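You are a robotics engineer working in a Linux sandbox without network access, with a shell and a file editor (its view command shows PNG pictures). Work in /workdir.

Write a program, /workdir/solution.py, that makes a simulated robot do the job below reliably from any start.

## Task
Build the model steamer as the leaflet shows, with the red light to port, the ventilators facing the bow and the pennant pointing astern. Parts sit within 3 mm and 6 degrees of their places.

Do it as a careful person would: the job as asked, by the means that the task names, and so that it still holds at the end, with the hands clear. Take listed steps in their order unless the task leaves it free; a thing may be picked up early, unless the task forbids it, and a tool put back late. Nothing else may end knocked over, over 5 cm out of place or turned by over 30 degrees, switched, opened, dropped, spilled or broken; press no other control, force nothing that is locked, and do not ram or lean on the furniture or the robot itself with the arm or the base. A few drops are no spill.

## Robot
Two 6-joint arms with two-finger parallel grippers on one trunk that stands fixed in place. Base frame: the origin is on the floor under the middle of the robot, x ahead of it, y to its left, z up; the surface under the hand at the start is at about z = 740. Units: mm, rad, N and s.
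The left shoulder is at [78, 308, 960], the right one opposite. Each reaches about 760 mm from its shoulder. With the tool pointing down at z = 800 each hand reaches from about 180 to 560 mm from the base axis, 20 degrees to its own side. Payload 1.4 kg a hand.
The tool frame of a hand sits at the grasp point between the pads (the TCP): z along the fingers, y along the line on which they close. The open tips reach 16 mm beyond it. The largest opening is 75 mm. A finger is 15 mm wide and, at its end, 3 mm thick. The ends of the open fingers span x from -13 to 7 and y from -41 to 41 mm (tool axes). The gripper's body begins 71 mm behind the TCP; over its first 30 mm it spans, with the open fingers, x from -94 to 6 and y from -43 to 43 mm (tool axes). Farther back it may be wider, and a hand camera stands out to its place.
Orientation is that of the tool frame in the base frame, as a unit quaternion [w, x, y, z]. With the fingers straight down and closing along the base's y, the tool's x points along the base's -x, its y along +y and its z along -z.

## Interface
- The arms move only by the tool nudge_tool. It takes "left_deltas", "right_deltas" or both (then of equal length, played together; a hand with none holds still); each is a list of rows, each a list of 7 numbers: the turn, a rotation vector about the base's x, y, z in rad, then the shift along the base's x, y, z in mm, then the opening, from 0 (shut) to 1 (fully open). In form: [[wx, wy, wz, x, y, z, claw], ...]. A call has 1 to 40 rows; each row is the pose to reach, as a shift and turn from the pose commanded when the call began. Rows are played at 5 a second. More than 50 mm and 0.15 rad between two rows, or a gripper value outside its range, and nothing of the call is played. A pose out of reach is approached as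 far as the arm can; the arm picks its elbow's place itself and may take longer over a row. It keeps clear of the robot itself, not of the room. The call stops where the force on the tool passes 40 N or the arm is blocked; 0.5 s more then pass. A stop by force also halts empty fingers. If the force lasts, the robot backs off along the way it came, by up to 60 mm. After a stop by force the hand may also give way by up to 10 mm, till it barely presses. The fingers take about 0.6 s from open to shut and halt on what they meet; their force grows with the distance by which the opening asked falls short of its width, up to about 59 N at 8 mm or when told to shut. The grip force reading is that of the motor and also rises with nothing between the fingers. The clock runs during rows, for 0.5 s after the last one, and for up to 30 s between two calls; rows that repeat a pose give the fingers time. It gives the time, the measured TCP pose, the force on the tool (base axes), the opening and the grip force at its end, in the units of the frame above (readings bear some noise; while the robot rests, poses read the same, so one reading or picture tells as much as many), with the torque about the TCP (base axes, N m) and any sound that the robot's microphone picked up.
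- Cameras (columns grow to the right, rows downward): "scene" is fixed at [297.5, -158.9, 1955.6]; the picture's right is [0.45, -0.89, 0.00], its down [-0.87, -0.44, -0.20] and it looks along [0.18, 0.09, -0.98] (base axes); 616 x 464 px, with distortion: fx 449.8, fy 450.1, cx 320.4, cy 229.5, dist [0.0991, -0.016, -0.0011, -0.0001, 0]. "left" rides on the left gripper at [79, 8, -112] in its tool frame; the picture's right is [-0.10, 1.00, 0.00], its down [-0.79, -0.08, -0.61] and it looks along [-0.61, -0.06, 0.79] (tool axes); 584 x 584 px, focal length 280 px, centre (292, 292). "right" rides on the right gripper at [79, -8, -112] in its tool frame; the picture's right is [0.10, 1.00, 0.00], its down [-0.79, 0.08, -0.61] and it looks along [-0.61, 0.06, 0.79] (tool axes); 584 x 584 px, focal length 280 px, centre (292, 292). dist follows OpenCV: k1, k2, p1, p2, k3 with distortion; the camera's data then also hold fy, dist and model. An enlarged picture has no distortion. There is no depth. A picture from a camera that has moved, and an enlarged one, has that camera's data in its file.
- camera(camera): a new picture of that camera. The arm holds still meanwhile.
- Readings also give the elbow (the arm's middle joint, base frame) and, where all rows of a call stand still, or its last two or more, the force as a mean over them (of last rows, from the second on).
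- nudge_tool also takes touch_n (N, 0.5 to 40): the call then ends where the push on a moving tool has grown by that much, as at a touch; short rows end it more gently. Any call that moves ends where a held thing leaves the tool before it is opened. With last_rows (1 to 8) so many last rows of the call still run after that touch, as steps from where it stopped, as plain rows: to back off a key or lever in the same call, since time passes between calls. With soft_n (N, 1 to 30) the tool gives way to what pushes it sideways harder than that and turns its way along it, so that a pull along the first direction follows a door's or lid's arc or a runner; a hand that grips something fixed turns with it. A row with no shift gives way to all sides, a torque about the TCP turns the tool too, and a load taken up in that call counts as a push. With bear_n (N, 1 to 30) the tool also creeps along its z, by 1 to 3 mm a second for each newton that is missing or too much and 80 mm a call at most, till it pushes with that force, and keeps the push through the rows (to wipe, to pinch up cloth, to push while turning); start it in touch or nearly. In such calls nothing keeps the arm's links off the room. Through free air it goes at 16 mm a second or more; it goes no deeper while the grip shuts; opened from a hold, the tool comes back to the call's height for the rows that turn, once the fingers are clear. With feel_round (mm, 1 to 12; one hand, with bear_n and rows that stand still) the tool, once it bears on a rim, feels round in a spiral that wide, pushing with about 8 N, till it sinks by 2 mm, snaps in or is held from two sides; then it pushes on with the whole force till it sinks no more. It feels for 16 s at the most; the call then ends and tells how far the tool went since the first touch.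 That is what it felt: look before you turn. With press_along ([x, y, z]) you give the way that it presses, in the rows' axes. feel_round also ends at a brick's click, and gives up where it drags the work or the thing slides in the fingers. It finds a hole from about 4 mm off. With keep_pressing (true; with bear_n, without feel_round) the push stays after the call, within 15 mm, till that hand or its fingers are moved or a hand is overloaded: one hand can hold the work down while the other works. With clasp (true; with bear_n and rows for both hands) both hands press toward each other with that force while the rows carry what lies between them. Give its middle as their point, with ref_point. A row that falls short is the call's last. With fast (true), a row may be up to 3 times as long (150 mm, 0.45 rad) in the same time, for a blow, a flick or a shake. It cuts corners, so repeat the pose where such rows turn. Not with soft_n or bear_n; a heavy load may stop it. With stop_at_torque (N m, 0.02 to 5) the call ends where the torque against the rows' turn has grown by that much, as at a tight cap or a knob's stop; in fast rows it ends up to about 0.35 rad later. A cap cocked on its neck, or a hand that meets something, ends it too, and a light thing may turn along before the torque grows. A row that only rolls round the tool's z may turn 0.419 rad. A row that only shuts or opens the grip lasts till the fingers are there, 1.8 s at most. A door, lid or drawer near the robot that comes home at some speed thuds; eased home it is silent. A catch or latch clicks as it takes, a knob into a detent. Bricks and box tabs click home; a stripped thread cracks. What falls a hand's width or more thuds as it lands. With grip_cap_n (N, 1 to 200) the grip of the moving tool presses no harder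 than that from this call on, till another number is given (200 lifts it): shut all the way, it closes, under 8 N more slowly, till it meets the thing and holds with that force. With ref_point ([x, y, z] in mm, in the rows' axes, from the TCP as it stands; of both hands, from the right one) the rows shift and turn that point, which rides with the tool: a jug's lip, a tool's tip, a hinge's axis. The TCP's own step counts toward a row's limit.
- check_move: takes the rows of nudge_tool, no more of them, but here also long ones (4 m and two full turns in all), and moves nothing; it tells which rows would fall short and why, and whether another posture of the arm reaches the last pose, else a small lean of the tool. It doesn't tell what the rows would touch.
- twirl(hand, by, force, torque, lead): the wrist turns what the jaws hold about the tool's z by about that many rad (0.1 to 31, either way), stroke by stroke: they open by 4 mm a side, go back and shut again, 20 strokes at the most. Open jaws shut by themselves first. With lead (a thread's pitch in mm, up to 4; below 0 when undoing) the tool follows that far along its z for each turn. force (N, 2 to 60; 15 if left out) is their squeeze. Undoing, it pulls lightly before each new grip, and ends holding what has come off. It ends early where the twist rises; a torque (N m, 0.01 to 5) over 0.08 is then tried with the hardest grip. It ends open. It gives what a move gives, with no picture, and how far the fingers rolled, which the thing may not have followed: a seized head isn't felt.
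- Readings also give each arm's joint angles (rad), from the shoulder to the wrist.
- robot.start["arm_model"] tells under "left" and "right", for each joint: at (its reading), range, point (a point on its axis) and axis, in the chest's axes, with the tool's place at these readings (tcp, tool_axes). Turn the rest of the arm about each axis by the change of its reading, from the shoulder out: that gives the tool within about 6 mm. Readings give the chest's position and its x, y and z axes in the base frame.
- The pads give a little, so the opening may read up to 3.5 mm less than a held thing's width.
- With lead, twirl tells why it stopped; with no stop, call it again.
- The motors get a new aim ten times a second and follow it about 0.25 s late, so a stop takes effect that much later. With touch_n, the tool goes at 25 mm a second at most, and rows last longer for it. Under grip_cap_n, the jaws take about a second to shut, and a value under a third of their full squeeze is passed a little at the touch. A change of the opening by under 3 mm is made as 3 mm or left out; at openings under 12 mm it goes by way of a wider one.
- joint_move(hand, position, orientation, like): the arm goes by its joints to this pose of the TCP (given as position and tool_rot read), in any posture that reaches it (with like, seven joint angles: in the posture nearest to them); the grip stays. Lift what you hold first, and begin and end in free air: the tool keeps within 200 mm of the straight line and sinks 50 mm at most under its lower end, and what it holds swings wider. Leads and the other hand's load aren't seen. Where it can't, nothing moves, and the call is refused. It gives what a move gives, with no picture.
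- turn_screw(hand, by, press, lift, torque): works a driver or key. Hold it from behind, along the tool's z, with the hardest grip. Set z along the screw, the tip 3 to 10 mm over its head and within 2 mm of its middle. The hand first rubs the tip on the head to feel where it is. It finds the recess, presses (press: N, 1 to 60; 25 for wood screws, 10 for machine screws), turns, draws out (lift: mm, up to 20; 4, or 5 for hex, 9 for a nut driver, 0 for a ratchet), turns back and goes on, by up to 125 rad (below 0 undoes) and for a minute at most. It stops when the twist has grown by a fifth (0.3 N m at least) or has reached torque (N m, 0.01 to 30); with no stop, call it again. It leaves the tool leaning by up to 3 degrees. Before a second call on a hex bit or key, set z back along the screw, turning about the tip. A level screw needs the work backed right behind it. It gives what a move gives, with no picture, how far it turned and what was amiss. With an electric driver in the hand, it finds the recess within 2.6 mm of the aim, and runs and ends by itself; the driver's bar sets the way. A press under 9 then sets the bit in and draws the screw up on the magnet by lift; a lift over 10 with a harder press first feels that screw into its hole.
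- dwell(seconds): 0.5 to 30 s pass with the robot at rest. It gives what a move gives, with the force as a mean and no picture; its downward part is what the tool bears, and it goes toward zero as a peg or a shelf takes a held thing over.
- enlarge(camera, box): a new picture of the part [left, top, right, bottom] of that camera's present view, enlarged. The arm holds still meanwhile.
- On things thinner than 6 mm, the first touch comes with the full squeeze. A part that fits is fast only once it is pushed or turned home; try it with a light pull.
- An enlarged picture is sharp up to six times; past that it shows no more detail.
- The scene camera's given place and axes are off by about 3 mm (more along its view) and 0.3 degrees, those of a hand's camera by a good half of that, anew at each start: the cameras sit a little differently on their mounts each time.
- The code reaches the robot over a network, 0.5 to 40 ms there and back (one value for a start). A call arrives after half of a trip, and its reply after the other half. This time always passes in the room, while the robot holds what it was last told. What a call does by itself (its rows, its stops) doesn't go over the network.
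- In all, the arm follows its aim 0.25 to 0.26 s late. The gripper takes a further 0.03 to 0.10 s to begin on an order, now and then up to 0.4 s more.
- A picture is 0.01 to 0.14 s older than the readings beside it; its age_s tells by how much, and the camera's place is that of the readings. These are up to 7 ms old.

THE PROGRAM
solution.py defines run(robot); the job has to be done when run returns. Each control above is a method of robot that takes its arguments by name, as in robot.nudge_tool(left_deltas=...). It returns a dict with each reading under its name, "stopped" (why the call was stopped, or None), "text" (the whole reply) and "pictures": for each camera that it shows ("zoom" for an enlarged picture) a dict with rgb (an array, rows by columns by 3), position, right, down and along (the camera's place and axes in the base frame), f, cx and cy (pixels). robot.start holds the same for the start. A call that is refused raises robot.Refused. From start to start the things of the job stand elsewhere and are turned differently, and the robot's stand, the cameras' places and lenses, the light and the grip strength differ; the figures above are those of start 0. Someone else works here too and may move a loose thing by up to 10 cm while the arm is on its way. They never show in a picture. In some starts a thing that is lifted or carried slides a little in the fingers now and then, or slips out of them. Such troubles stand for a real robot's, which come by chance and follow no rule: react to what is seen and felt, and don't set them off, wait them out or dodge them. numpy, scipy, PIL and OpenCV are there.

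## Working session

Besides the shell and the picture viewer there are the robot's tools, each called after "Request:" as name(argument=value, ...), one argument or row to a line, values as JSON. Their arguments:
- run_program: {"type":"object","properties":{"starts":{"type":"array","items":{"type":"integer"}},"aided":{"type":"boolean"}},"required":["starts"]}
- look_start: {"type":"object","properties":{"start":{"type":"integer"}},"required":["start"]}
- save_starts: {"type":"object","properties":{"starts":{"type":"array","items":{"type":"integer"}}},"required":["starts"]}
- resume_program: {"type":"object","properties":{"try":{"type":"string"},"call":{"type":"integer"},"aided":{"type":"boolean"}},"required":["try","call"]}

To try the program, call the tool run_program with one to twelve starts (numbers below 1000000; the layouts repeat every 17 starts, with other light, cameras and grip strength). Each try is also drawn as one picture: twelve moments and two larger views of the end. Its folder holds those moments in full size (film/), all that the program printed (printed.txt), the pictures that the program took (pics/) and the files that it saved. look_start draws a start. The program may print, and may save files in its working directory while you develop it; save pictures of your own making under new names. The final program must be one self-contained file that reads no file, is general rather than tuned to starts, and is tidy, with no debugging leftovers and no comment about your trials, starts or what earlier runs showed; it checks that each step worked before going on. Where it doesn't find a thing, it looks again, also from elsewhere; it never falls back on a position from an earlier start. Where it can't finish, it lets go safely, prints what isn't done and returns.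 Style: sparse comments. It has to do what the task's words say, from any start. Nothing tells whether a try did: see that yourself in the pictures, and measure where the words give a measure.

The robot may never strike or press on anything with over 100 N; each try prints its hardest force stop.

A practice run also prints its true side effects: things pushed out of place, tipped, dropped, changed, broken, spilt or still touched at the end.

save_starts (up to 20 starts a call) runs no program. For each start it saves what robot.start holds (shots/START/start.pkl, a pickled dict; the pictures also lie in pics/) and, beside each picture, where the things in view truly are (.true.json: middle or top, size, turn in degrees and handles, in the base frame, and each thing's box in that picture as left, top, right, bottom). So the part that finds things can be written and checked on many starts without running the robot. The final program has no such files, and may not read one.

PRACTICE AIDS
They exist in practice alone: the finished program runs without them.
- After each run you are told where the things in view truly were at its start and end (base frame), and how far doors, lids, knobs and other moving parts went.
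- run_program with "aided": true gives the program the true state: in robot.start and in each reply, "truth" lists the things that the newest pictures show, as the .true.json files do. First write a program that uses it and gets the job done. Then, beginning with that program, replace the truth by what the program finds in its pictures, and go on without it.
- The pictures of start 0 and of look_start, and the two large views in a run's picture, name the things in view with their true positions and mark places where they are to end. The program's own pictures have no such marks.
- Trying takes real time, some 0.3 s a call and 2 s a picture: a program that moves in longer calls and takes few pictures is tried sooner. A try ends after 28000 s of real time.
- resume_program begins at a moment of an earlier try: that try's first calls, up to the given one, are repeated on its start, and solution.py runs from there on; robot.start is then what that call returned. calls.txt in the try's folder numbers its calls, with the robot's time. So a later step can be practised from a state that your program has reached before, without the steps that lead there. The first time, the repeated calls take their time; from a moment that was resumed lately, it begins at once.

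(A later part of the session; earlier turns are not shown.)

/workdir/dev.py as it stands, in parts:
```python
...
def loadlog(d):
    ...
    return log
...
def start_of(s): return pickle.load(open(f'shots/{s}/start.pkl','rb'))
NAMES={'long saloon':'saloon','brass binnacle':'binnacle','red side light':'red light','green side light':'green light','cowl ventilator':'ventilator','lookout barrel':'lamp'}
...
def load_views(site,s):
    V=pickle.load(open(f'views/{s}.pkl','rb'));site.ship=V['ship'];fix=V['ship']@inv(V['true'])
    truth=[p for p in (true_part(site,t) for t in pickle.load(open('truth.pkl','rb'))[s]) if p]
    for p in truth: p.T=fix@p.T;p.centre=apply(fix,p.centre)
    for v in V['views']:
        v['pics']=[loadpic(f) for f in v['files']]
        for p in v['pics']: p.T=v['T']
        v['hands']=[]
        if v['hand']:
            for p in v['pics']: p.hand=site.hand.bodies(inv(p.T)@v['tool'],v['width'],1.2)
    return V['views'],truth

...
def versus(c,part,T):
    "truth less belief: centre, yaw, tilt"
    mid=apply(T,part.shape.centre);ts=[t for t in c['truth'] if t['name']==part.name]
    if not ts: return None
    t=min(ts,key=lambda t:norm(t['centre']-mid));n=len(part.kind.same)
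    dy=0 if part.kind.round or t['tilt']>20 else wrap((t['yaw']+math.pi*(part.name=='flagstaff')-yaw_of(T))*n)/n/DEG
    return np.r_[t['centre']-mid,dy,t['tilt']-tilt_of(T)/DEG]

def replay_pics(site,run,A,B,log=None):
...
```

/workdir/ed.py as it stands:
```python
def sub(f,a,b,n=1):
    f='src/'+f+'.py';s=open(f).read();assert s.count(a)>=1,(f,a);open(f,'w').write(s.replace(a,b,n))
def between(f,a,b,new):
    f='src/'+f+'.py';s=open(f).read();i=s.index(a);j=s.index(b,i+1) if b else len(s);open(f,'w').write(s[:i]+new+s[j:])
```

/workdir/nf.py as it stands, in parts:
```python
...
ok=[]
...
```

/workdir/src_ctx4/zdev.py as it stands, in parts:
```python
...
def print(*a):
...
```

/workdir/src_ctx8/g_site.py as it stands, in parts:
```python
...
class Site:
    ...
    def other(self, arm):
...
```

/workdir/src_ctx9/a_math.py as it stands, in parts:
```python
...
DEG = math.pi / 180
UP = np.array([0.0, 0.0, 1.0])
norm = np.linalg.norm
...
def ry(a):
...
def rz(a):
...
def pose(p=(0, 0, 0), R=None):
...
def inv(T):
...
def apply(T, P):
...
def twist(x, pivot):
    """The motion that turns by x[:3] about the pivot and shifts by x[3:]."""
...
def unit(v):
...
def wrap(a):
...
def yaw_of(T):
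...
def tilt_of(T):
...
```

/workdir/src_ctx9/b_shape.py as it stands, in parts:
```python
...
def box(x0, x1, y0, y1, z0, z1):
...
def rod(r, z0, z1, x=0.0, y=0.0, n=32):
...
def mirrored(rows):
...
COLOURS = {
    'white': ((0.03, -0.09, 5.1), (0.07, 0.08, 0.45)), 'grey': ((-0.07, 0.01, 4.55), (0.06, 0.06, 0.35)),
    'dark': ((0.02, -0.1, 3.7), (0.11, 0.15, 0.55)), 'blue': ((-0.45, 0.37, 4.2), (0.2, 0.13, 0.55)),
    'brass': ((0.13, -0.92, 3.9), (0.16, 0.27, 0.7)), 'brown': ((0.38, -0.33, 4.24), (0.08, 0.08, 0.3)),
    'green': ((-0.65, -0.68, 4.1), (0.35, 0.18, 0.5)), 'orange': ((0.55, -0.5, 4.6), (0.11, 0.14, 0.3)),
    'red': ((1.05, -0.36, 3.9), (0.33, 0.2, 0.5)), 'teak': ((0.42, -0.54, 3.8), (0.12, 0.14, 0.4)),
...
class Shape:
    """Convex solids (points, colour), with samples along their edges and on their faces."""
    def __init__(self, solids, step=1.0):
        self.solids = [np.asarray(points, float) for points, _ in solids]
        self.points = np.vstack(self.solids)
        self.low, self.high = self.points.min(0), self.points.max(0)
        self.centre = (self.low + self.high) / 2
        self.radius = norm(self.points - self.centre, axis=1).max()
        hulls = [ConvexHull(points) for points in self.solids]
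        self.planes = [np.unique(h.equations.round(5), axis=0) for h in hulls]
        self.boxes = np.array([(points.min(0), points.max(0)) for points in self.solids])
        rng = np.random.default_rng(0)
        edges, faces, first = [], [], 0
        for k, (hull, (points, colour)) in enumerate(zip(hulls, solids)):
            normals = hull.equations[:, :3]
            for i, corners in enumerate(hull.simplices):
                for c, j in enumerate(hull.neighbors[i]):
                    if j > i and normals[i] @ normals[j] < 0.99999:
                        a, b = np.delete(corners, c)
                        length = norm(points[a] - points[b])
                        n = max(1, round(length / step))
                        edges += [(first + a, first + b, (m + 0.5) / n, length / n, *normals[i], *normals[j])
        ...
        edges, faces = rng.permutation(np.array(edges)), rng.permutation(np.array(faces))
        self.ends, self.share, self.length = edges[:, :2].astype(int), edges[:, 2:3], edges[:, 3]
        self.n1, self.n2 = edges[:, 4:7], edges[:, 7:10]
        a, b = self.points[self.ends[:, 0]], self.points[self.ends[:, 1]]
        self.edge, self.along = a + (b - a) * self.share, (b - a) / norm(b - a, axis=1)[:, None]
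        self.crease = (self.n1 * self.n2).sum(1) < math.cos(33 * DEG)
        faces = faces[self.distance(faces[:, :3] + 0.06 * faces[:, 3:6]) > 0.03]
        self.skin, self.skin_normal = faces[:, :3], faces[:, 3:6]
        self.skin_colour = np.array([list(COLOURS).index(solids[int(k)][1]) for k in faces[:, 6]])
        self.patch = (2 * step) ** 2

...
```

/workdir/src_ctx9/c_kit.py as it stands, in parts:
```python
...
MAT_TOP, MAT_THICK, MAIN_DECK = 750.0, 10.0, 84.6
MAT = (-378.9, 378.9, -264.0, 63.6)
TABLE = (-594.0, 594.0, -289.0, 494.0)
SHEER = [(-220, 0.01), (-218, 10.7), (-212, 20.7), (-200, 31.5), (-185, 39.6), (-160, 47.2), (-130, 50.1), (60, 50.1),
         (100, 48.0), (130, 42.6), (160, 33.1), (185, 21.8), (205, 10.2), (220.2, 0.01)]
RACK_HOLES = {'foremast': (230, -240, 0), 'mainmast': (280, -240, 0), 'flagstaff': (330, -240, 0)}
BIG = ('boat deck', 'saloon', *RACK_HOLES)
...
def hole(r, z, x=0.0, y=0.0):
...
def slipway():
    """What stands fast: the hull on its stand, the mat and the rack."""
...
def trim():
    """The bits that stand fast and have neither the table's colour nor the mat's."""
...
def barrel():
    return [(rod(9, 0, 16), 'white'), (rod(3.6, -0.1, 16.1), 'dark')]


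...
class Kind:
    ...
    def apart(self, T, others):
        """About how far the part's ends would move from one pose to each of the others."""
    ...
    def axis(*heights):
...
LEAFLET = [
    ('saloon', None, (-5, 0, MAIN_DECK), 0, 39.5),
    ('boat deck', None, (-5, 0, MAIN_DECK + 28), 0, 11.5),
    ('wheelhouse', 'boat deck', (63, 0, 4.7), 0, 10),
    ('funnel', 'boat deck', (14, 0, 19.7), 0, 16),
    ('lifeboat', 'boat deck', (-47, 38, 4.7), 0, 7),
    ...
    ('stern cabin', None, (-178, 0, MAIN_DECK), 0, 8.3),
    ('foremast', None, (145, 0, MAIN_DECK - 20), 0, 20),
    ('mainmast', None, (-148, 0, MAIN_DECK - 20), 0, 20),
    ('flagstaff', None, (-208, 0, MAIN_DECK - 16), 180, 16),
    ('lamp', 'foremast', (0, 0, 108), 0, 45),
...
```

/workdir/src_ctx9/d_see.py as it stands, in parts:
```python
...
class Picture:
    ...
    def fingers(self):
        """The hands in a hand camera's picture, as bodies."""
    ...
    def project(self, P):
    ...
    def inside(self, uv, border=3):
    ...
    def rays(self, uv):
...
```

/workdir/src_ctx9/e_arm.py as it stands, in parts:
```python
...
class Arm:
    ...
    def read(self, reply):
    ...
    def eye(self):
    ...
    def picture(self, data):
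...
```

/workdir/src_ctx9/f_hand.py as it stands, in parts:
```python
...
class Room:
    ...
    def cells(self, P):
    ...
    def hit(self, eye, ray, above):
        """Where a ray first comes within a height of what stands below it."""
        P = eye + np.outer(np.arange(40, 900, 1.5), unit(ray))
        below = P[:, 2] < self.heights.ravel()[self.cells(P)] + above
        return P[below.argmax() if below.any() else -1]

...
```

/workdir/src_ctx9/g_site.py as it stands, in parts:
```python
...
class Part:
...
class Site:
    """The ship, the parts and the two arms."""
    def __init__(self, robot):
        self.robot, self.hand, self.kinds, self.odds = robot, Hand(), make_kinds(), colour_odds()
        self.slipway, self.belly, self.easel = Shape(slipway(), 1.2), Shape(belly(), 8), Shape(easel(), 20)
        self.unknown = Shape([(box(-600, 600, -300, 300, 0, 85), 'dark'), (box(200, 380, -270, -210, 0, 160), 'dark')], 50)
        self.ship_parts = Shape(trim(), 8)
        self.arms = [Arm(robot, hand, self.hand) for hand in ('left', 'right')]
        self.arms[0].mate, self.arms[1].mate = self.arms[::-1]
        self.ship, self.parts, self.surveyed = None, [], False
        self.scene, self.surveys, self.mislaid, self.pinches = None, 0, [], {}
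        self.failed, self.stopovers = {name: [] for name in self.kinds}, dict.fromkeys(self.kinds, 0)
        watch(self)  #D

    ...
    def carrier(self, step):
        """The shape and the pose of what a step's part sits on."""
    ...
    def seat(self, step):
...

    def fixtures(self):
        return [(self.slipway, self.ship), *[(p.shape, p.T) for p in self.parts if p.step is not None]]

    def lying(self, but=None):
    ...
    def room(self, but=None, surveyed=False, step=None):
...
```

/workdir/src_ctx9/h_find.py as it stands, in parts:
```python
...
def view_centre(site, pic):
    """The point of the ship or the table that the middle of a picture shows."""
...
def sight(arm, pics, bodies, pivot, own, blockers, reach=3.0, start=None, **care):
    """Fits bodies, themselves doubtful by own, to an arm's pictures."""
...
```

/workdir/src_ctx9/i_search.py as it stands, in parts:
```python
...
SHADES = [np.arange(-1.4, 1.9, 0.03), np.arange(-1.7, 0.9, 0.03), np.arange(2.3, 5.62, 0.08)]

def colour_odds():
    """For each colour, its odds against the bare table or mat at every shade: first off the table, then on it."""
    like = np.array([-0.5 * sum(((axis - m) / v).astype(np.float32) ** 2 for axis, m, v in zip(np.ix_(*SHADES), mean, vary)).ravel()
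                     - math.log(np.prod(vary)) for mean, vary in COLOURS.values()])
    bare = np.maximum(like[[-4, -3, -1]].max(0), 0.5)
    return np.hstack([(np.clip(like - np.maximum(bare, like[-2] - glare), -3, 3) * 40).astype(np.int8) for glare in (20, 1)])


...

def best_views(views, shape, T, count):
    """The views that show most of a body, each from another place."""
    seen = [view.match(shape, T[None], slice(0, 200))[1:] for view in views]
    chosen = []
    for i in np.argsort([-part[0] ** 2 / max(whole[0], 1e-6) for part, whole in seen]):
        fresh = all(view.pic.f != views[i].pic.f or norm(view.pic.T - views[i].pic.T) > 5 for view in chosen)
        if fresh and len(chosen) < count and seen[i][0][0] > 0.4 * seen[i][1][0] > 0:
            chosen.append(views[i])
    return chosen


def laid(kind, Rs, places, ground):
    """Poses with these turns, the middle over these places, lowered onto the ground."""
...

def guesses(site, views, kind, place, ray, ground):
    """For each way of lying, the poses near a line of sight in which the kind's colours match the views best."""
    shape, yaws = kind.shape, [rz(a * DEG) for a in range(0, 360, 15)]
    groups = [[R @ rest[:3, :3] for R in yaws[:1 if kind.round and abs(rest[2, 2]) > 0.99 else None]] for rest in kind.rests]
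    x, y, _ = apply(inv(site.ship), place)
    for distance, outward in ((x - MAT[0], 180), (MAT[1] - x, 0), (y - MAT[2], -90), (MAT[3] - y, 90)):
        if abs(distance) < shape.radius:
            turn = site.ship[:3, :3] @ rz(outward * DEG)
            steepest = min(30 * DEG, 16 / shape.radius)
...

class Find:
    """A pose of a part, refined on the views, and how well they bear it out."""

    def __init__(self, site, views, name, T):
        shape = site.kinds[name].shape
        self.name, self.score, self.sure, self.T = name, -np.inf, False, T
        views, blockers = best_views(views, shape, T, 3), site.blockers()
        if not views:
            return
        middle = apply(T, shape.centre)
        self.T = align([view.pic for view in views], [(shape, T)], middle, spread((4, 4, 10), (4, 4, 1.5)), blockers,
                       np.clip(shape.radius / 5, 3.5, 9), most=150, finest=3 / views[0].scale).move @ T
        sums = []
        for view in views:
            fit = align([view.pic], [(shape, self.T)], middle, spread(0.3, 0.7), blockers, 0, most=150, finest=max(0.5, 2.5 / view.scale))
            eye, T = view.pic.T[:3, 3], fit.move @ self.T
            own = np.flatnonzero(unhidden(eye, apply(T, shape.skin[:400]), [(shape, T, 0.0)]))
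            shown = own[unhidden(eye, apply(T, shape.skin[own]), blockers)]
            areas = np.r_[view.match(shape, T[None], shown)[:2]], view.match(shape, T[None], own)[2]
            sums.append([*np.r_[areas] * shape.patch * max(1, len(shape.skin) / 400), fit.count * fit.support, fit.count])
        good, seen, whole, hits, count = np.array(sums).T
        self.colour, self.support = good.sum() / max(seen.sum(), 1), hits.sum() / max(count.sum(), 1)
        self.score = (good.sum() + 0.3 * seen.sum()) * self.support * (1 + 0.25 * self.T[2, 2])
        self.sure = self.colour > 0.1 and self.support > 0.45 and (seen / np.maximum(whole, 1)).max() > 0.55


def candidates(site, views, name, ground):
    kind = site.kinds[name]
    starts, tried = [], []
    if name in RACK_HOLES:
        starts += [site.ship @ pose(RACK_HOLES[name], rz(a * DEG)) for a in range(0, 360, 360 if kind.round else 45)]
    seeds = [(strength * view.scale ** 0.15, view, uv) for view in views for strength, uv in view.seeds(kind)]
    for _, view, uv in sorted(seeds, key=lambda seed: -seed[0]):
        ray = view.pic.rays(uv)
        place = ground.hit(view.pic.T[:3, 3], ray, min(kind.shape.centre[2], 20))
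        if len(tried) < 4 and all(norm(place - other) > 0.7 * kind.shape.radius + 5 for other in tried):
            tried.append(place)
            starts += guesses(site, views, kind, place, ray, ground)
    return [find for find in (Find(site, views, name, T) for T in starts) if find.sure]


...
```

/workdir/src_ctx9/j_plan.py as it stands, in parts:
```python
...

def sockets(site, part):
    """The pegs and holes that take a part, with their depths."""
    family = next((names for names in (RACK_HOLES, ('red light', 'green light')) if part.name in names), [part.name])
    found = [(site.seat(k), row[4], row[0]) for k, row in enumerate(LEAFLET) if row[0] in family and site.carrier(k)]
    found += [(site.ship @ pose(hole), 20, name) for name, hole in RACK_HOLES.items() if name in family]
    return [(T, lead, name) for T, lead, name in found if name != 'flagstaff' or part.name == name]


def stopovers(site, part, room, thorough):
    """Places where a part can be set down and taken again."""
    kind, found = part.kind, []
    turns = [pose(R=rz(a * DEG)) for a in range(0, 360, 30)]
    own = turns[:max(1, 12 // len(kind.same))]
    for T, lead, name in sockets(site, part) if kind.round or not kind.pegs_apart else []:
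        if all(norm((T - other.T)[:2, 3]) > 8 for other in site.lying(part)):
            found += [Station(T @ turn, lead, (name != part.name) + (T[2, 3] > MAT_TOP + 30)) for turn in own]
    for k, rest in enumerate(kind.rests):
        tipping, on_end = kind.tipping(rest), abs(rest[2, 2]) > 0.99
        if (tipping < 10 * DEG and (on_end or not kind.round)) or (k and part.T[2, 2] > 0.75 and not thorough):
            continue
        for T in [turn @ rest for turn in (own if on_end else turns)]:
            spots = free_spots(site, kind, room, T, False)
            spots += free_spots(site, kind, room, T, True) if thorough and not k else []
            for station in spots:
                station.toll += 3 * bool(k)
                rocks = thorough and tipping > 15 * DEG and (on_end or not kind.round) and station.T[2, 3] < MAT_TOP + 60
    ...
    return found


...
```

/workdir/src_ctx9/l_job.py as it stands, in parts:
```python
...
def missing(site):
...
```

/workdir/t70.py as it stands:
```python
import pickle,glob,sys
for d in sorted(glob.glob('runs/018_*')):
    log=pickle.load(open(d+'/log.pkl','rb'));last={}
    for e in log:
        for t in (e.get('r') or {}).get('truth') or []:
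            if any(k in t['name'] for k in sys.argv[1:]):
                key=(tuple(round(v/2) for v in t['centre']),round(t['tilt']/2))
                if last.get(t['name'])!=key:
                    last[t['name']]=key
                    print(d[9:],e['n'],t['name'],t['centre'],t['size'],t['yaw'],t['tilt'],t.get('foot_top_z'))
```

```bash
cd /workdir && export OMP_NUM_THREADS=1 OPENBLAS_NUM_THREADS=1 && cat > e6.py <<'E'
from ed import *
sub('b_shape',"        self.points = np.vstack(self.solids)\n","        self.colours = np.array([list(COLOURS).index(colour) for _, colour in solids])\n        self.points = np.vstack(self.solids)\n")
sub('b_shape',"self.skin_colour = np.array([list(COLOURS).index(solids[int(k)][1]) for k in faces[:, 6]])","self.skin_colour = self.colours[faces[:, 6].astype(int)]")
sub('b_shape',"for k, (hull, (points, colour)) in enumerate(zip(hulls, solids)):","for k, (hull, points) in enumerate(zip(hulls, self.solids)):")
sub('f_hand',"np.arange(40, 900, 1.5)","np.arange(40, 1500, 1.5)")
for n in ('(145, 0, MAIN_DECK - 20), 0, 20','(-148, 0, MAIN_DECK - 20), 0, 20'): sub('c_kit',n,n.replace('20','22'))
sub('c_kit',"MAIN_DECK - 16), 180, 16","MAIN_DECK - 22), 180, 22")
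sub('c_kit',"(rod(3.6, -0.1, 16.1), 'dark')","(rod(4, -0.1, 16.1), 'dark')")
sub('g_site',"colour_odds()","colour_likes()");sub('g_site',"self.odds =","self.likes =")
between('i_search','def colour_odds','def best_views','''def colour_likes():
    """For each colour, twelve times the log of how likely every shade is."""
    likes = [-0.5 * sum(((axis - m) / v).astype(np.float32) ** 2 for axis, m, v in zip(np.ix_(*SHADES), mean, vary)).ravel()
             - math.log(np.prod(vary)) for mean, vary in COLOURS.values()]
    return np.array([(12 * np.maximum(like, -2.5)).astype(np.int8) for like in likes])


class View:
    """A picture with the shade of each pixel, what is known to show there, and how well that explains the shade."""

    HIDDEN, ELSEWHERE, ON_TABLE, ON_MAT, ON_DECK, ON_PART = range(6)

    def __init__(self, site, pic):
        self.pic, self.likes = pic, site.likes
        self.scale = pic.f / norm(view_centre(site, pic) - pic.T[:3, 3])
        self.shows = np.ones(pic.size[::-1], np.uint8)
        self.paint([apply(site.ship, box(*TABLE, -10, -10))], self.ON_TABLE)
        self.paint([apply(site.ship, box(*MAT, 0, 0))], self.ON_MAT)
        for shape in (site.belly, site.easel, site.ship_parts):
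            self.paint([apply(site.ship, points) for points in shape.solids], self.ELSEWHERE)
        self.paint([apply(site.ship, site.slipway.solids[0][::2] * (0.98, 0.94, 1) @ np.diag([1, side, 1])) for side in (1, -1)], self.ON_DECK)
        self.paint([apply(T, points) for shape, T, _ in pic.fingers() for points in shape.solids], self.HIDDEN)
        logs = np.log(pic.rgb + np.float32(6))
        feature = np.dstack([logs[..., 0] - logs[..., 1], logs[..., 2] - logs[..., 1], logs.mean(2)])
        casts = np.vstack([np.zeros((300, 3)), *[feature[::6, ::6][self.shows[::6, ::6] == where] - COLOURS[colour][0]
                                                 for where, colour in ((self.ON_TABLE, 'wood'), (self.ON_MAT, 'mat'))]])
        feature -= np.clip(np.median(casts[norm(casts[:, :2], axis=1) < 0.17], 0), -0.15, 0.15).astype(np.float32)
        bins = [np.round((feature[..., k] - axis[0]) / (axis[1] - axis[0])).astype(int) for k, axis in enumerate(SHADES)]
        self.shade = np.ravel_multi_index(bins, tuple(map(len, SHADES)), 'clip').astype(np.int32)
        wood, shade, glare, mat = self.likes[-4:, self.shade]
        self.bare = np.max([wood, shade, mat, np.where(self.shows == self.ON_TABLE, glare - 12, 0)], 0).clip(6)
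        self.explained = self.bare.copy()
        self.cover([(site.deck_fittings, site.ship)])

    def corners(self, points):
        """The outline of a convex solid in the picture."""
        depth = (points - self.pic.T[:3, 3]) @ self.pic.T[:3, 2] - 20
        cut = [(points[i] * depth[j] - points[j] * depth[i]) / (depth[j] - depth[i])
               for i in np.flatnonzero(depth <= 0) for j in np.flatnonzero(depth > 0)]
        points = np.vstack([points[depth > 0], *cut])
        return [cv2.convexHull(np.round(self.pic.project(points)[0]).astype(np.int32))] if len(points) > 2 else []

    def paint(self, solids, value):
        for corners in filter(None, map(self.corners, solids)):
            cv2.fillPoly(self.shows, corners, value)
            cv2.polylines(self.shows, corners, True, value, 3)

    def cover(self, bodies):
        """Takes in that these bodies show in the picture, each solid in front of those that begin lower."""
        solids = [(apply(T, points), colour) for shape, T in bodies for points, colour in zip(shape.solids, shape.colours)]
        front, rims = np.zeros(self.shows.shape, np.uint8), {}
        for points, colour in sorted(solids, key=lambda solid: solid[0][:, 2].min()):
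            corners = self.corners(points)
            cv2.fillPoly(front, corners, int(colour) + 1)
        for colour in np.unique(front[front > 0]) - 1:
            near = cv2.dilate((front == colour + 1).astype(np.uint8), np.ones((int(2 * self.scale) * 2 + 3,) * 2)) > 0
            self.explained[near] = np.maximum(self.explained[near], self.likes[colour, self.shade[near]] + 6)
            self.shows[near & (self.shows != self.HIDDEN)] = self.ON_PART

    def odds(self, colours, at=np.s_[:, :]):
        """How much pixels speak for these colours, from -1 to 1."""
        return np.clip((self.likes[colours, self.shade[at]].astype(np.float32) - self.explained[at]) / 36, -1, 1)

    def match(self, shape, Ts, chosen, in_front=False):
        """For each pose: the pixels that speak for it less those against, the open pixels, and all its pixels."""
        pic = self.pic
        R = Ts[:, :3, :3].transpose(0, 2, 1)
        P = shape.skin[chosen] @ R + Ts[:, None, :3, 3]
        uv, depth = pic.project(P)
        facing = ((pic.T[:3, 3] - P) * (shape.skin_normal[chosen] @ R)).sum(2)
        area = np.maximum(facing, 0) * pic.f ** 2 / np.maximum(depth, 30) ** 3
        u, v = np.clip(uv + 0.5, 0, pic.size - 1).astype(int).transpose(2, 0, 1)
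        odds, shows = self.odds(shape.skin_colour[chosen], (v, u)), self.shows[v, u]
        seen = area * pic.inside(uv, 0) * (shows != self.HIDDEN) * np.where((shows == self.ON_PART) & (odds < 0.1), 1.0 if in_front else 0.25, 1)
        return (seen * odds).sum(1), seen.sum(1), area.sum(1)

    def seeds(self, kind):
        """Pixels around which the kind's colours gather, and how strongly."""
        shape = kind.shape
        shares = np.bincount(shape.skin_colour, 1.2 + shape.skin_normal[:, 2])
        shares = shares / shares.sum()
        blur = self.scale * np.sort(shape.high - shape.low)[1:].mean() / 3.5
        shrink = max(1, int(blur / 2.5))
        found = 0
        for colour in np.flatnonzero(shares > 0.04):
            dense = cv2.blur(np.maximum(self.odds(colour), 0) * (self.shows >= self.ON_TABLE), (shrink, shrink))
            near, far = (cv2.GaussianBlur(dense[::shrink, ::shrink], (0, 0), k * blur / shrink) for k in (1, 3))
            found = found + np.sqrt(shares[colour] * np.clip(near - 0.7 * far, 0, shares[colour]))
        peaks = np.argwhere((found >= cv2.dilate(found, np.ones((9, 9)))) & (found > 0.22))
        return [(found[v, u], np.array([u, v]) * shrink) for v, u in peaks]


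''')
sub('i_search',"        front, rims = np.zeros(self.shows.shape, np.uint8), {}\n","        front = np.zeros(self.shows.shape, np.uint8)\n")
sub('i_search',"            corners = self.corners(points)\n            cv2.fillPoly(front, corners, int(colour) + 1)","            cv2.fillPoly(front, self.corners(points), int(colour) + 1)")
sub('i_search',"[apply(site.ship, site.slipway.solids[0][::2] * (0.98, 0.94, 1) @ np.diag([1, side, 1])) for side in (1, -1)]","[apply(site.ship, mirrored([(0.98 * x, 0.94 * y, MAIN_DECK) for x, y in SHEER]))]")
sub('g_site',"self.ship_parts = Shape(trim(), 8)","self.ship_parts, self.deck_fittings = Shape(trim(), 8), Shape(slipway()[1:-3], 8)")
between('i_search','def guesses','class Find','''def distinct(kind, Ts, scores, keep):
    """The indices of the best poses that differ from each other."""
    best = []
    for i in np.argsort(-scores)[:150]:
        if len(best) < keep and not (best and kind.apart(Ts[i], Ts[best]).min() < 0.4 * kind.shape.radius):
            best.append(i)
    return best


def uneven(kind, T, ground):
    return np.ptp(ground.levels[2][ground.cells(apply(T, kind.rim))]) > 2


def guesses(site, views, kind, place, ray, ground):
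    """For each way of lying, the poses near a line of sight in which the kind's colours match the views best."""
    shape, yaws = kind.shape, [rz(a * DEG) for a in range(0, 360, 15)]
    groups = [[R @ rest[:3, :3] for R in yaws[:1 if kind.round and abs(rest[2, 2]) > 0.99 else None]] for rest in kind.rests]
    x, y, z = apply(inv(site.ship), place)
    for distance, outward in ((x - MAT[0], 180), (MAT[1] - x, 0), (y - MAT[2], -90), (MAT[3] - y, 90)):
        if abs(distance) < shape.radius and z < 50:
            turn = site.ship[:3, :3] @ rz(outward * DEG)
            steepest = min(30 * DEG, 16 / shape.radius)
            groups += [[turn @ ry(k * steepest) @ turn.T @ R for R in groups[0]] for k in (0.5, 1)]
    views = best_views(views, shape, pose(place - shape.centre), 2)
    step, found, rng = 0.22 * shape.radius, [], np.random.default_rng(0)
    grid = np.array(list(itertools.product((-2, -1, 0, 1, 2), repeat=2))) * step
    level_moves = np.array(list(itertools.product((-1, 0, 1), (-1, 0, 1), [0], [0], (-1, 0, 1))))
    groups = [(Rs, level_moves) for Rs in groups]
    if place[2] > MAT_TOP + 50 or site.surveys > 1 and uneven(kind, pose(place - shape.centre), ground):
        groups += [(Rotation.random(200, rng).as_matrix(), np.r_[np.zeros((1, 5)), rng.normal(0, (1, 1, 2, 2, 2), (70, 5))])]
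    for Rs, moves in groups if views else []:
        height = apply(laid(kind, np.array(Rs[:1]), place[:2], ground)[0], shape.centre)[2]
        middle = place + ray * (height - place[2]) / ray[2]
        Rs, places = np.repeat(Rs, len(grid), 0), np.tile(middle[:2] + grid, (len(Rs), 1))
        for size, keep, samples in ((0.5, 6, 80), (0.3, 4, 250), (0.2, 3, 400), (0.1, 3, 400), (0, 2, 400)):
            Ts = laid(kind, Rs, places, ground)
            scores = sum(view.match(shape, Ts, slice(0, samples))[0] for view in views)
            best = distinct(kind, Ts, scores, keep)
            turns = Rotation.from_rotvec(moves[:, 2:] * size * 15 * DEG).as_matrix()
            Rs, places = (turns @ Rs[best, None]).reshape(-1, 3, 3), (places[best, None] + moves[:, :2] * size * step).reshape(-1, 2)
        found += [(scores[i] + 1e9 * (not found), Ts[i]) for i in best]
    return [T for score, T in sorted(found, key=lambda guess: -guess[0])[:7] if score > 0]


def standing(site, views, name, near=None):
    """Poses of a part on the pegs or in the holes that take it; the thin flagstaff leans in a wide hole."""
    kind, found = site.kinds[name], []
    spins = [pose(R=rz(a * DEG)) for a in range(0, 360, 360 if kind.round else 180 if kind.pegs_apart else 15)]
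    for socket, lead, owner in site.sockets(name):
        shown = best_views(views, kind.shape, socket, 2) if near is None or norm((socket[:3, 3] - near)[:2]) < 35 else []
        if shown:
            leans = [twist(np.r_[rz(a * DEG)[1] * lean * DEG, 0, 0, 0], UP * lead / 2) for a in range(0, 360, 20) for lean in (7, 14)]
            Ts = np.array([socket @ lean @ spin for lean in [np.eye(4), *leans * (name == 'flagstaff' != owner)] for spin in spins])
            scores = sum(view.match(kind.shape, Ts, slice(0, 400))[0] for view in shown)
            found += [Ts[i] for i in distinct(kind, Ts, scores, 3) if scores[i] > 0]
    return found


''')
sub('i_search',"view.match(shape, T[None], shown)[:2]","view.match(shape, T[None], shown, True)[:2]")
between('i_search','def candidates',None,'''def places(views, kind, ground):
    """Where the kind's colours gather, first those places on which most views agree: the place and the line of sight."""
    seeds = [(strength * view.scale ** 0.15, k, view.pic.rays(uv)) for k, view in enumerate(views) for strength, uv in view.seeds(kind)]
    seeds = sorted(seeds, key=lambda seed: -seed[0])[:150]
    eyes = np.array([view.pic.T[:3, 3] for view in views])
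    spots = np.array([ground.hit(eyes[k], ray, min(kind.shape.centre[2], 20)) for _, k, ray in seeds])
    votes = []
    for spot, (strength, k, _) in zip(spots, seeds):
        others = {tuple(eyes[j].round(-1)): s for s, j, ray in seeds[::-1] if norm(eyes[j] - eyes[k]) > 30
                  and norm(np.cross(unit(ray), spot - eyes[j])) < 0.5 * kind.shape.radius + 5}
        votes.append(strength + 0.5 * sum(sorted(others.values())[-2:]))
    return [(spots[i], seeds[i][2]) for i in np.argsort(votes)[::-1]]


def candidates(site, views, name, ground, tried):
    """Finds of a part at its sockets, where it was, and at four more of the places that show its colours."""
    kind, most = site.kinds[name], len(tried) + 4
    starts = standing(site, views, name) + [part.T for part in site.former if part.name == name]
    for place, ray in places(views, kind, ground):
        if len(tried) < most and all(norm(place - other) > 0.7 * kind.shape.radius + 5 for other in tried):
            tried.append(place)
            starts += guesses(site, views, kind, place, ray, ground)
    return [Find(site, views, name, T) for T in starts]


def discover(site, views, names):
    """Finds parts of these names in the views, the most evident first, and adds them to the site; gives the doubtful finds."""
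    names, tried, doubtful = list(names), {name: [] for name in names}, []
    ground = site.room(surveyed=True)
    for view in views:
        view.cover([(p.shape, p.T) for p in site.lying()])
    for wanted in (BIG, set(names), set(names)):
        finds = [find for name in sorted(set(names) & set(wanted)) for find in candidates(site, views, name, ground, tried[name])]
        while any(find.sure for find in finds):
            best = max(finds, key=lambda find: (find.sure, find.score))
            part = Part(best.name, site.kinds[best.name], best.T)
            part.find = best  #D
            site.parts.append(part)
            names.remove(best.name)
            for view in views:
                view.cover([(part.shape, part.T)])
            finds = [find for find in finds if find is not best and find.name in names and find.likely]
            near = [norm(find.T[:3, 3] - part.T[:3, 3]) < 2 * part.shape.radius + 60 for find in finds]
            finds = [Find(site, views, find.name, find.T) if again else find for find, again in zip(finds, near)]
        doubtful += [find for find in finds if find.likely]
    return sorted([find for find in doubtful if find.name in names], key=lambda find: -find.score)
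''')
sub('i_search',"self.name, self.score, self.sure, self.T = name, -np.inf, False, T","self.name, self.score, self.sure, self.likely, self.T = name, -np.inf, False, False, T")
sub('i_search',"        self.sure = self.colour","        self.likely = self.colour > 0 and self.support > 0.3\n        self.shown = (seen / np.maximum(whole, 1)).max()  #D\n        self.sure = self.colour")
between('j_plan','def sockets','def stopovers','')
sub('j_plan',"sockets(site, part)","site.sockets(part.name)",9);sub('k_act',"sockets(site, part)","site.sockets(part.name)",9)
sub('g_site',"    def fixtures(self):",'''    def sockets(self, name):
        """The pegs and holes that take a part: their poses, their depths and whose they are."""
        family = next((names for names in (RACK_HOLES, ('red light', 'green light')) if name in names), [name])
        taken = [part.step for part in self.parts]
        found = [(self.seat(k), row[4], row[0]) for k, row in enumerate(LEAFLET) if row[0] in family and self.carrier(k) and k not in taken]
        found += [(self.ship @ pose(hole), 20, owner) for owner, hole in RACK_HOLES.items() if owner in family]
        return [(T, lead, owner) for T, lead, owner in found if owner != 'flagstaff' or name == owner]

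    def fixtures(self):''')
sub('g_site',"self.ship, self.parts, self.surveyed = None, [], False","self.ship, self.parts, self.former, self.surveyed = None, [], [], False")
E
python3 e6.py && cat > t73.py <<'E'
"detector on logged surveys: t73 RUN:A:B ..."
from dev import *
site=Site(NS(start=start_of(4)));TR=pickle.load(open('truth.pkl','rb'))
for a in sys.argv[1:]:
    run,A,B=a.split(':');log=loadlog('runs/'+run);A,B=int(A),int(B)
    pics=replay_pics(site,run,A,B,log);t=time.time();site.surveys=1 if A<5 else 2
    site.parts=[p for p in site.parts if p.step is not None];views=[View(site,p) for p in pics];t1=time.time()
    doubt=discover(site,views,missing(site));print('==',a,len(views),'missing',missing(site),f'{t1-t:.0f}+{time.time()-t1:.0f}s',[(f.name,apply(f.T,site.kinds[f.name].shape.centre).round(),round(f.colour,2),round(f.support,2),round(f.shown,2)) for f in doubt[:3]])
    tr={}
    for e in log:
        if e['call']!='mark' and A<=e['n']<=B:
            for x in e['r'].get('truth') or []: tr[x['name'],tuple(np.round(np.array(x['centre'])/10))]=x
    tr=list(tr.values())
    for p in site.parts:
        if p.step is not None: continue
        f=p.find;c=[x for x in tr if NAMES.get(x['name'],x['name'])==p.name];msg=f'{p.middle().round()} tilt {tilt_of(p.T)/DEG:.0f}'
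        if c:
            x=min(c,key=lambda x:norm(x['centre']-p.middle()));d=p.middle()-x['centre'];n=len(p.kind.same);dy=0 if p.kind.round or x['tilt']>20 else wrap((yaw_of(p.T)-x['yaw']*DEG+math.pi*(p.name=='flagstaff'))*n)/n/DEG
            msg+=f'/{x["tilt"]} {d} yaw {dy:.0f}'+(' <<<<' if norm(d)>5 or abs(dy)>8 or abs(tilt_of(p.T)/DEG-x['tilt'])>8 else '')
        if '<<' in msg or f.colour<.25 or f.support<.55 or A>5 and len(site.parts)<0: print(f'  {p.name:12s} col {f.colour:.2f} sup {f.support:.2f} sh {f.shown:.2f}',msg)
E
python3 t73.py 018_start21:1:44 2>&1 | grep -v fingers; grep -n "survey\|look_around\|STEP 6\|STEP 7\|TROUBLE" runs/018_start25/notes.txt | cut -c1-110 | head -40
```

```text
== 018_start21:1:44 27 missing [] 1+40s []
  boat deck    col 0.83 sup 0.85 sh 1.00 [ 443. -320.  768.] tilt 0/0 [-7.09  2.23  0.29] yaw -0 <<<<
  foremast     col 0.68 sup 0.76 sh 0.95 [ 334. -207.  827.] tilt 0/0 [-6.28  2.96  0.64] yaw 0 <<<<
  mainmast     col 0.66 sup 0.67 sh 0.95 [ 334. -257.  823.] tilt 0/0 [-6.49  2.8   0.93] yaw 0 <<<<
  flagstaff    col 0.53 sup 0.73 sh 0.92 [ 333. -325.  790.] tilt 1/1 [-7.11  2.44  0.05] yaw -0 <<<<
  hatch cover  col 0.98 sup 0.94 sh 1.00 [454. -57. 758.] tilt 0/0 [-5.37  2.15 -0.38] yaw -0 <<<<
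  hatch cover  col 0.94 sup 0.82 sh 1.00 [356.  23. 758.] tilt 0/0 [-4.83  2.89 -0.49] yaw -1 <<<<
  stern cabin  col 0.75 sup 0.52 sh 1.00 [437. 264. 761.] tilt 3/0 [-3.34  2.5   0.09] yaw -0
  ventilator   col 0.52 sup 0.80 sh 1.00 [ 555. -232.  772.] tilt 0/0 [-7.37  1.37 -0.11] yaw -0 <<<<
  ventilator   col 0.61 sup 0.88 sh 1.00 [ 549. -337.  772.] tilt 0/0 [-6.66  1.27 -0.22] yaw 0 <<<<
  green light  col 0.53 sup 0.69 sh 1.00 [ 540. -429.  751.] tilt 1/0 [-8.64  2.13  1.63] yaw 0 <<<<
  red light    col 0.30 sup 0.90 sh 1.00 [ 396. -148.  759.] tilt 1/0 [-5.86  2.45  0.01] yaw 0 <<<<
  binnacle     col 0.61 sup 0.51 sh 1.00 [426. 304. 759.] tilt 3/0 [-3.47  2.55 -0.82] yaw 0
4:survey: missing []
31:TROUBLE 203 the arm stopped short: stopped in row 1 (left hand): the held thing left the tool; the commande
36:TROUBLE 215 the arm stopped short: stopped in row 4 (left hand): the held thing left the tool; the commande
45:look_around: missing []
53:STEP 6 n 304 pick ventilator r w18 t48>48 ln0 e83/71 fr20/12 c24 ->[ 17. -38. 117.]t0
54:STEP 6 n 313 hold ventilator r w18 t48>48 ln1 e71/71 fr12/12 c1 ->[ 17. -38. 117.]t0
57:STEP 6 n 328 pick ventilator r w19 t72>72 ln0 e93/62 fr12/4 c15
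58:STEP 6 n 338 hold ventilator r w18 t72>72 ln4 e58/58 fr7/7 c9
70:STEP 6 n 382 pick ventilator r w19 t72>72 ln0 e62/62 fr4/4 c20
72:TROUBLE 385 the ventilator is not where it was
73:STEP 6 n 385 pick ventilator r w18 t24>24 ln0 e55/82 fr12/20 c32 ->[ 270. -120.    0.]t0
74:STEP 6 n 394 hold ventilator r w18 t24>24 ln-0 e81/81 fr20/20 c0 ->[ 270. -120.    0.]t0
75:STEP 6 n 401 pick ventilator r w19 t66>66 ln0 e118/52 fr4/4 c24
76:STEP 6 n 410 hold ventilator r w18 t69>69 ln4 e52/52 fr8/8 c11
80:look_around: missing ['ventilator']
81:survey: missing ['ventilator', 'lamp']
82:survey: missing ['ventilator']
83:survey: missing ['ventilator', 'lamp']
84:survey: missing ['ventilator', 'binnacle']
85:survey: missing ['ventilator', 'lamp']
86:survey: missing ['ventilator', 'binnacle']
87:survey: missing ['ventilator', 'lamp']
```

```bash
cd /workdir && export OMP_NUM_THREADS=1 OPENBLAS_NUM_THREADS=1 && python3 - <<'E'
s=open('t73.py').read()
s=s.replace("    tr=list(tr.values())\n","    fm=[t for t in TR[int(run.split('start')[1])%17] if t['name']=='foremast'][0]['centre'];fix=site.ship@inv(pose((fm[0]+240,fm[1]+230,750),rz(-math.pi/2)))\n    tr=[dict(x,centre=apply(fix,x['centre'])) for x in tr.values()]\n")
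s=s.replace("or A>5 and len(site.parts)<0","or p.T[2,3]>800 or p.name=='flagstaff' and A>5")
open('t73.py','w').write(s)
import pickle
for r in ('018_start25','018_start27','018_start18','018_start33','018_start17'):
    log=pickle.load(open(f'runs/{r}/log.pkl','rb'))
    print(r,[e['n'] for e in log if e['call']=='camera' and e['kw']['camera']=='scene'])
E
python3 nf.py 018_start25 6 6 | head -32; python3 t70.py ventil | grep start25 | tail -8
```

```text
018_start25 [5, 442, 496, 534, 588, 626, 680, 718]
018_start27 [5, 737, 791, 829, 883, 921, 975, 1013]
018_start18 [5, 1009, 1063, 1101, 1155, 1193, 1248, 1286]
018_start33 [5, 737, 791, 829, 883, 921, 975, 1013]
018_start17 [5]
STEP 6 n 304 pick ventilator r w18 t48>48 ln0 e83/71 fr20/12 c24 ->[17 -38 117]t0
STEP 6 n 313 hold ventilator r w18 t48>48 ln1 e71/71 fr12/12 c1 ->[17 -38 117]t0
 peck 0 n1 lead 10 land [-0.2 -0.3] rot [0 0.1 -0.6] h 15 -> [-0.7 -0.4 0.4]
 in drop 0.0 h 0.4 seen [-0.4 1 -0.6 -0.3 -0.4 0.2]
STEP 6 n 328 pick ventilator r w19 t72>72 ln0 e93/62 fr12/4 c15
STEP 6 n 338 hold ventilator r w18 t72>72 ln4 e58/58 fr7/7 c9
 peck 0 n0 lead 10 land [-0.5 -0.2] rot [-0.5 0.2 -0.2] h 18 -> [-0.6 -0 1 ]
 in drop 0.0 h 1.0 seen [-21.5 -22.9 5.7 14.9 -10.6 3.3]
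 T-B hover ventilator [-4 -4.6 3.4] dyaw 0 tilt 24/9 at [9 33 162]
 peck 1 n8 lead 10 land [-0.7 1 ] rot [-10.8 -4.5 -1.1] h 19 -> [-1.7 1 -2 ]
 in drop 0.0 h -2.0 seen [-14.1 -0.6 0.4 -3.3 -2.3 -2.2]
 T-B hover ventilator [-5.9 -2.4 3.9] dyaw 0 tilt 29/11 at [7 39 164]
 peck 2 n8 lead 10 land [0.3 0.4] rot [-11.7 1.8 -1.9] h 21 -> [-1.4 -0.3 -2 ]
 in drop 0.0 h -2.0 seen [-12.1 3.5 -2.1 -0.3 0.1 -2.4]
 seated ventilator sup 0.19 n 148 v2 [0.4 -0.5 -5.9 0.1 -0.2 0.7]
 NOT home
 T-B placed ventilator [0.4 -15 -14.3] dyaw 0 tilt 86/0 at [18 23 125]
STEP 6 n 382 pick ventilator r w19 t72>72 ln0 e62/62 fr4/4 c20
 refit False 0.07 51
TROUBLE 385 the ventilator is not where it was
STEP 6 n 385 pick ventilator r w18 t24>24 ln0 e55/82 fr12/20 c32 ->[270 -120 0]t0
STEP 6 n 394 hold ventilator r w18 t24>24 ln-0 e81/81 fr20/20 c0 ->[270 -120 0]t0
STEP 6 n 401 pick ventilator r w19 t66>66 ln0 e118/52 fr4/4 c24
STEP 6 n 410 hold ventilator r w18 t69>69 ln4 e52/52 fr8/8 c11
 peck 0 n1 lead 10 land [0.2 -0.1] rot [-0.2 0.1 0.4] h 17 -> [-0.3 -0.1 0.8]
 in drop 0.0 h 0.8 seen [-0.2 1.2 0 0 0.3 0.6]
 seated ventilator sup 0.82 n 218 v2 [-0.1 -0.3 2.4 0.2 0.1 0.2]
look_around: missing ['ventilator']
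survey: missing ['ventilator', 'lamp']
survey: missing ['ventilator']
survey: missing ['ventilator', 'binnacle']
 seated lifeboat sup 0.76 n 256 v2 [0.1 0.2 0.1 -0.1 0.4 0.3]
start25 786 cowl ventilator [668.0, 2.0, 890.0] [15.0, 18.0, 44.0] -88.0 0 [868.0, 912.0]
start25 786 cowl ventilator [654.0, 2.0, 875.0] [15.0, 18.0, 44.0] -101.0 86 [866.0, 884.0]
start25 787 cowl ventilator [668.0, 2.0, 890.0] [15.0, 18.0, 44.0] -88.0 0 [868.0, 912.0]
start25 787 cowl ventilator [654.0, 2.0, 875.0] [15.0, 18.0, 44.0] -101.0 86 [866.0, 884.0]
start25 788 cowl ventilator [668.0, 2.0, 890.0] [15.0, 18.0, 44.0] -88.0 0 [868.0, 912.0]
start25 788 cowl ventilator [654.0, 2.0, 875.0] [15.0, 18.0, 44.0] -101.0 86 [866.0, 884.0]
start25 789 cowl ventilator [668.0, 2.0, 890.0] [15.0, 18.0, 44.0] -88.0 0 [868.0, 912.0]
start25 789 cowl ventilator [654.0, 2.0, 875.0] [15.0, 18.0, 44.0] -101.0 86 [866.0, 884.0]
```

```bash
cd /workdir && export OMP_NUM_THREADS=1 OPENBLAS_NUM_THREADS=1 && (python3 t73.py 018_start25:428:440 018_start25:442:495 018_start25:496:533 2>&1 | grep -v fingers > o1.txt &  python3 t73.py 018_start27:692:696 018_start27:737:790 018_start27:791:828 018_start33:737:790 018_start33:723:735 2>&1 | grep -v fingers > o2.txt; wait); cat o1.txt o2.txt
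```

```text
== 018_start25:428:440 9 missing ['red light', 'binnacle', 'capstan', 'hatch cover', 'hatch cover', 'stern cabin', 'lamp'] 0+39s [('stern cabin', array([594., 145., 856.]), np.float64(0.66), np.float64(0.34), np.float64(1.0)), ('stern cabin', array([592., 138., 858.]), np.float64(0.61), np.float64(0.32), np.float64(1.0)), ('stern cabin', array([609., 153., 853.]), np.float64(0.48), np.float64(0.32), np.float64(1.0))]
  flagstaff    col 0.70 sup 0.61 sh 0.85 [ 402. -319.  790.] tilt 3
  ventilator   col 0.13 sup 0.66 sh 0.63 [ 380. -338.  777.] tilt 75/86 [-284.01 -348.74  -98.13] yaw 0 <<<<
== 018_start25:442:495 39 missing ['ventilator'] 1+31s []
  flagstaff    col 0.68 sup 0.87 sh 0.89 [ 400. -319.  790.] tilt 2
  lamp         col 0.12 sup 0.71 sh 1.00 [726. 357. 748.] tilt 1
== 018_start25:496:533 27 missing ['ventilator'] 1+29s []
  flagstaff    col 0.49 sup 0.81 sh 0.92 [ 400. -319.  790.] tilt 2
== 018_start27:692:696 3 missing ['lamp'] 0+4s [('lamp', array([471., 607., 749.]), np.float64(0.95), np.float64(0.4), np.float64(0.67)), ('lamp', array([472., 609., 749.]), np.float64(0.98), np.float64(0.3), np.float64(0.61)), ('lamp', array([471., 605., 749.]), np.float64(0.96), np.float64(0.33), np.float64(0.68))]
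  flagstaff    col 0.74 sup 0.82 sh 0.92 [ 342. -190.  786.] tilt 17
== 018_start27:737:790 39 missing [] 1+7s []
  flagstaff    col 0.72 sup 0.81 sh 0.93 [ 343. -189.  782.] tilt 16
== 018_start27:791:828 27 missing [] 1+7s []
  flagstaff    col 0.69 sup 0.82 sh 0.93 [ 343. -189.  784.] tilt 16
== 018_start33:737:790 39 missing [] 1+7s []
  flagstaff    col 0.44 sup 0.74 sh 0.92 [519.  93. 855.] tilt 3
== 018_start33:723:735 9 missing [] 0+9s []
  flagstaff    col 0.43 sup 0.78 sh 0.85 [521.  93. 852.] tilt 2
```

```bash
cd /workdir && export OMP_NUM_THREADS=1 OPENBLAS_NUM_THREADS=1 && python3 t72.py 018_start25 384 495 660 4 875 55
```

```text
(no output)
```

View /workdir/v/m.png

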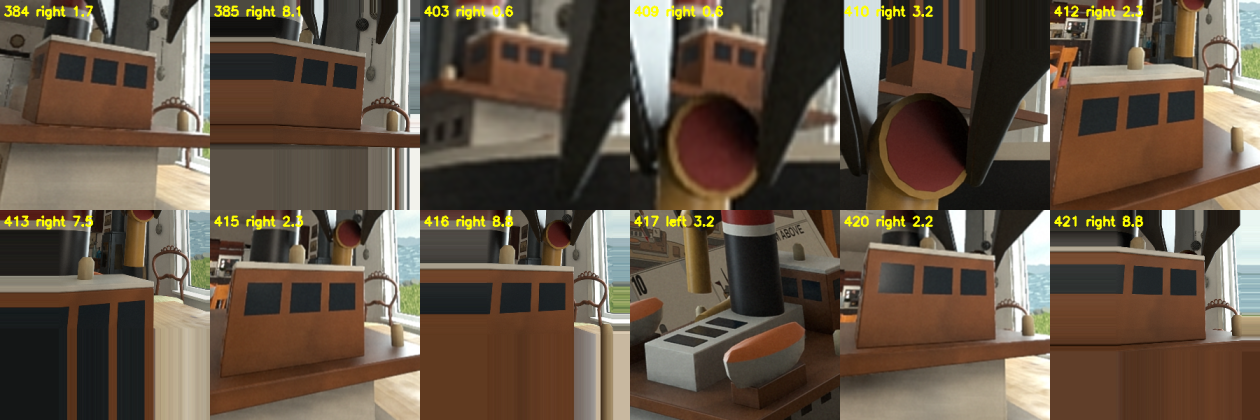

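```bash
cd /workdir && export OMP_NUM_THREADS=1 OPENBLAS_NUM_THREADS=1 && python3 - <<'E'
import pickle
log=pickle.load(open('runs/018_start25/log.pkl','rb'))
for e in log:
    n=e.get('n',e.get('at'))
    if 338<=n<=352: print(n,e['call'],e.get('tag',''),e.get('kw',{}).get('camera',''),{k:round(float(e[k]),2) for k in ('support','count','odds','first') if k in e}, e['x'].round(1) if 'x' in e else '')
E
python3 t72.py 018_start25 428 495 660 4 875 55; cp v/m.png v/a.png; python3 t56.py 018_start25 0.6 344z 348z 350z
```

```text
338 enlarge  right {} 
338 mark held  {'support': 0.77, 'count': 372.0, 'odds': 0.0, 'first': 0.77} [ 0.4 -0.2 -0.4  0.3  0.  -0.2]
339 nudge_tool   {} 
340 camera  right {} 
341 enlarge  right {} 
341 mark orient  {'support': 0.69, 'count': 1429.0} 
341 mark held  {'support': 0.71, 'count': 273.0, 'odds': 0.0, 'first': 0.71} [ 0.4  0.1  0.1  0.1 -0.  -0. ]
341 mark carrier  {'support': 0.0, 'count': 0.0} [0. 0. 0. 0. 0. 0.]
342 nudge_tool   {} 
343 camera  right {} 
344 enlarge  right {} 
344 mark orient  {'support': 0.65, 'count': 1313.0} 
344 mark held  {'support': 0.72, 'count': 199.0, 'odds': 0.0, 'first': 0.72} [ 0.3  0.1  0.1  0.  -0.   0.1]
344 mark carrier  {'support': 0.64, 'count': 33.0} [ 0. -0.  0.  0.  0. -0.]
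345 enlarge  left {} 
345 mark carrier  {'support': 0.65, 'count': 279.0} [-0.   0.  -0.   0.  -0.1 -0.4]
345 mark aside  {'support': 0.8, 'count': 97.0} [-0.  -0.   0.   0.2  0.3  0.2]
345 mark truth  {} 
346 nudge_tool   {} 
346 mark peck  {} 
347 camera  right {} 
348 enlarge  right {} 
348 mark orient  {'support': 0.63, 'count': 1273.0} 
348 mark held  {'support': 0.42, 'count': 63.0, 'odds': 6.0, 'first': 0.0} [  5.2   6.6 -31.   -0.2   0.2   1.1]
348 mark carrier  {'support': 0.87, 'count': 78.0} [ 0.  -0.  -0.  -0.1 -0.4  0.2]
349 enlarge  left {} 
349 mark carrier  {'support': 0.63, 'count': 277.0} [-0.   0.  -0.   0.2 -0.1 -0.5]
349 mark aside  {'support': 0.28, 'count': 70.0} [-0.   0.   0.  -1.2 -2.2 -0.8]
350 nudge_tool   {} 
351 nudge_tool   {} 
352 nudge_tool   {} 
```

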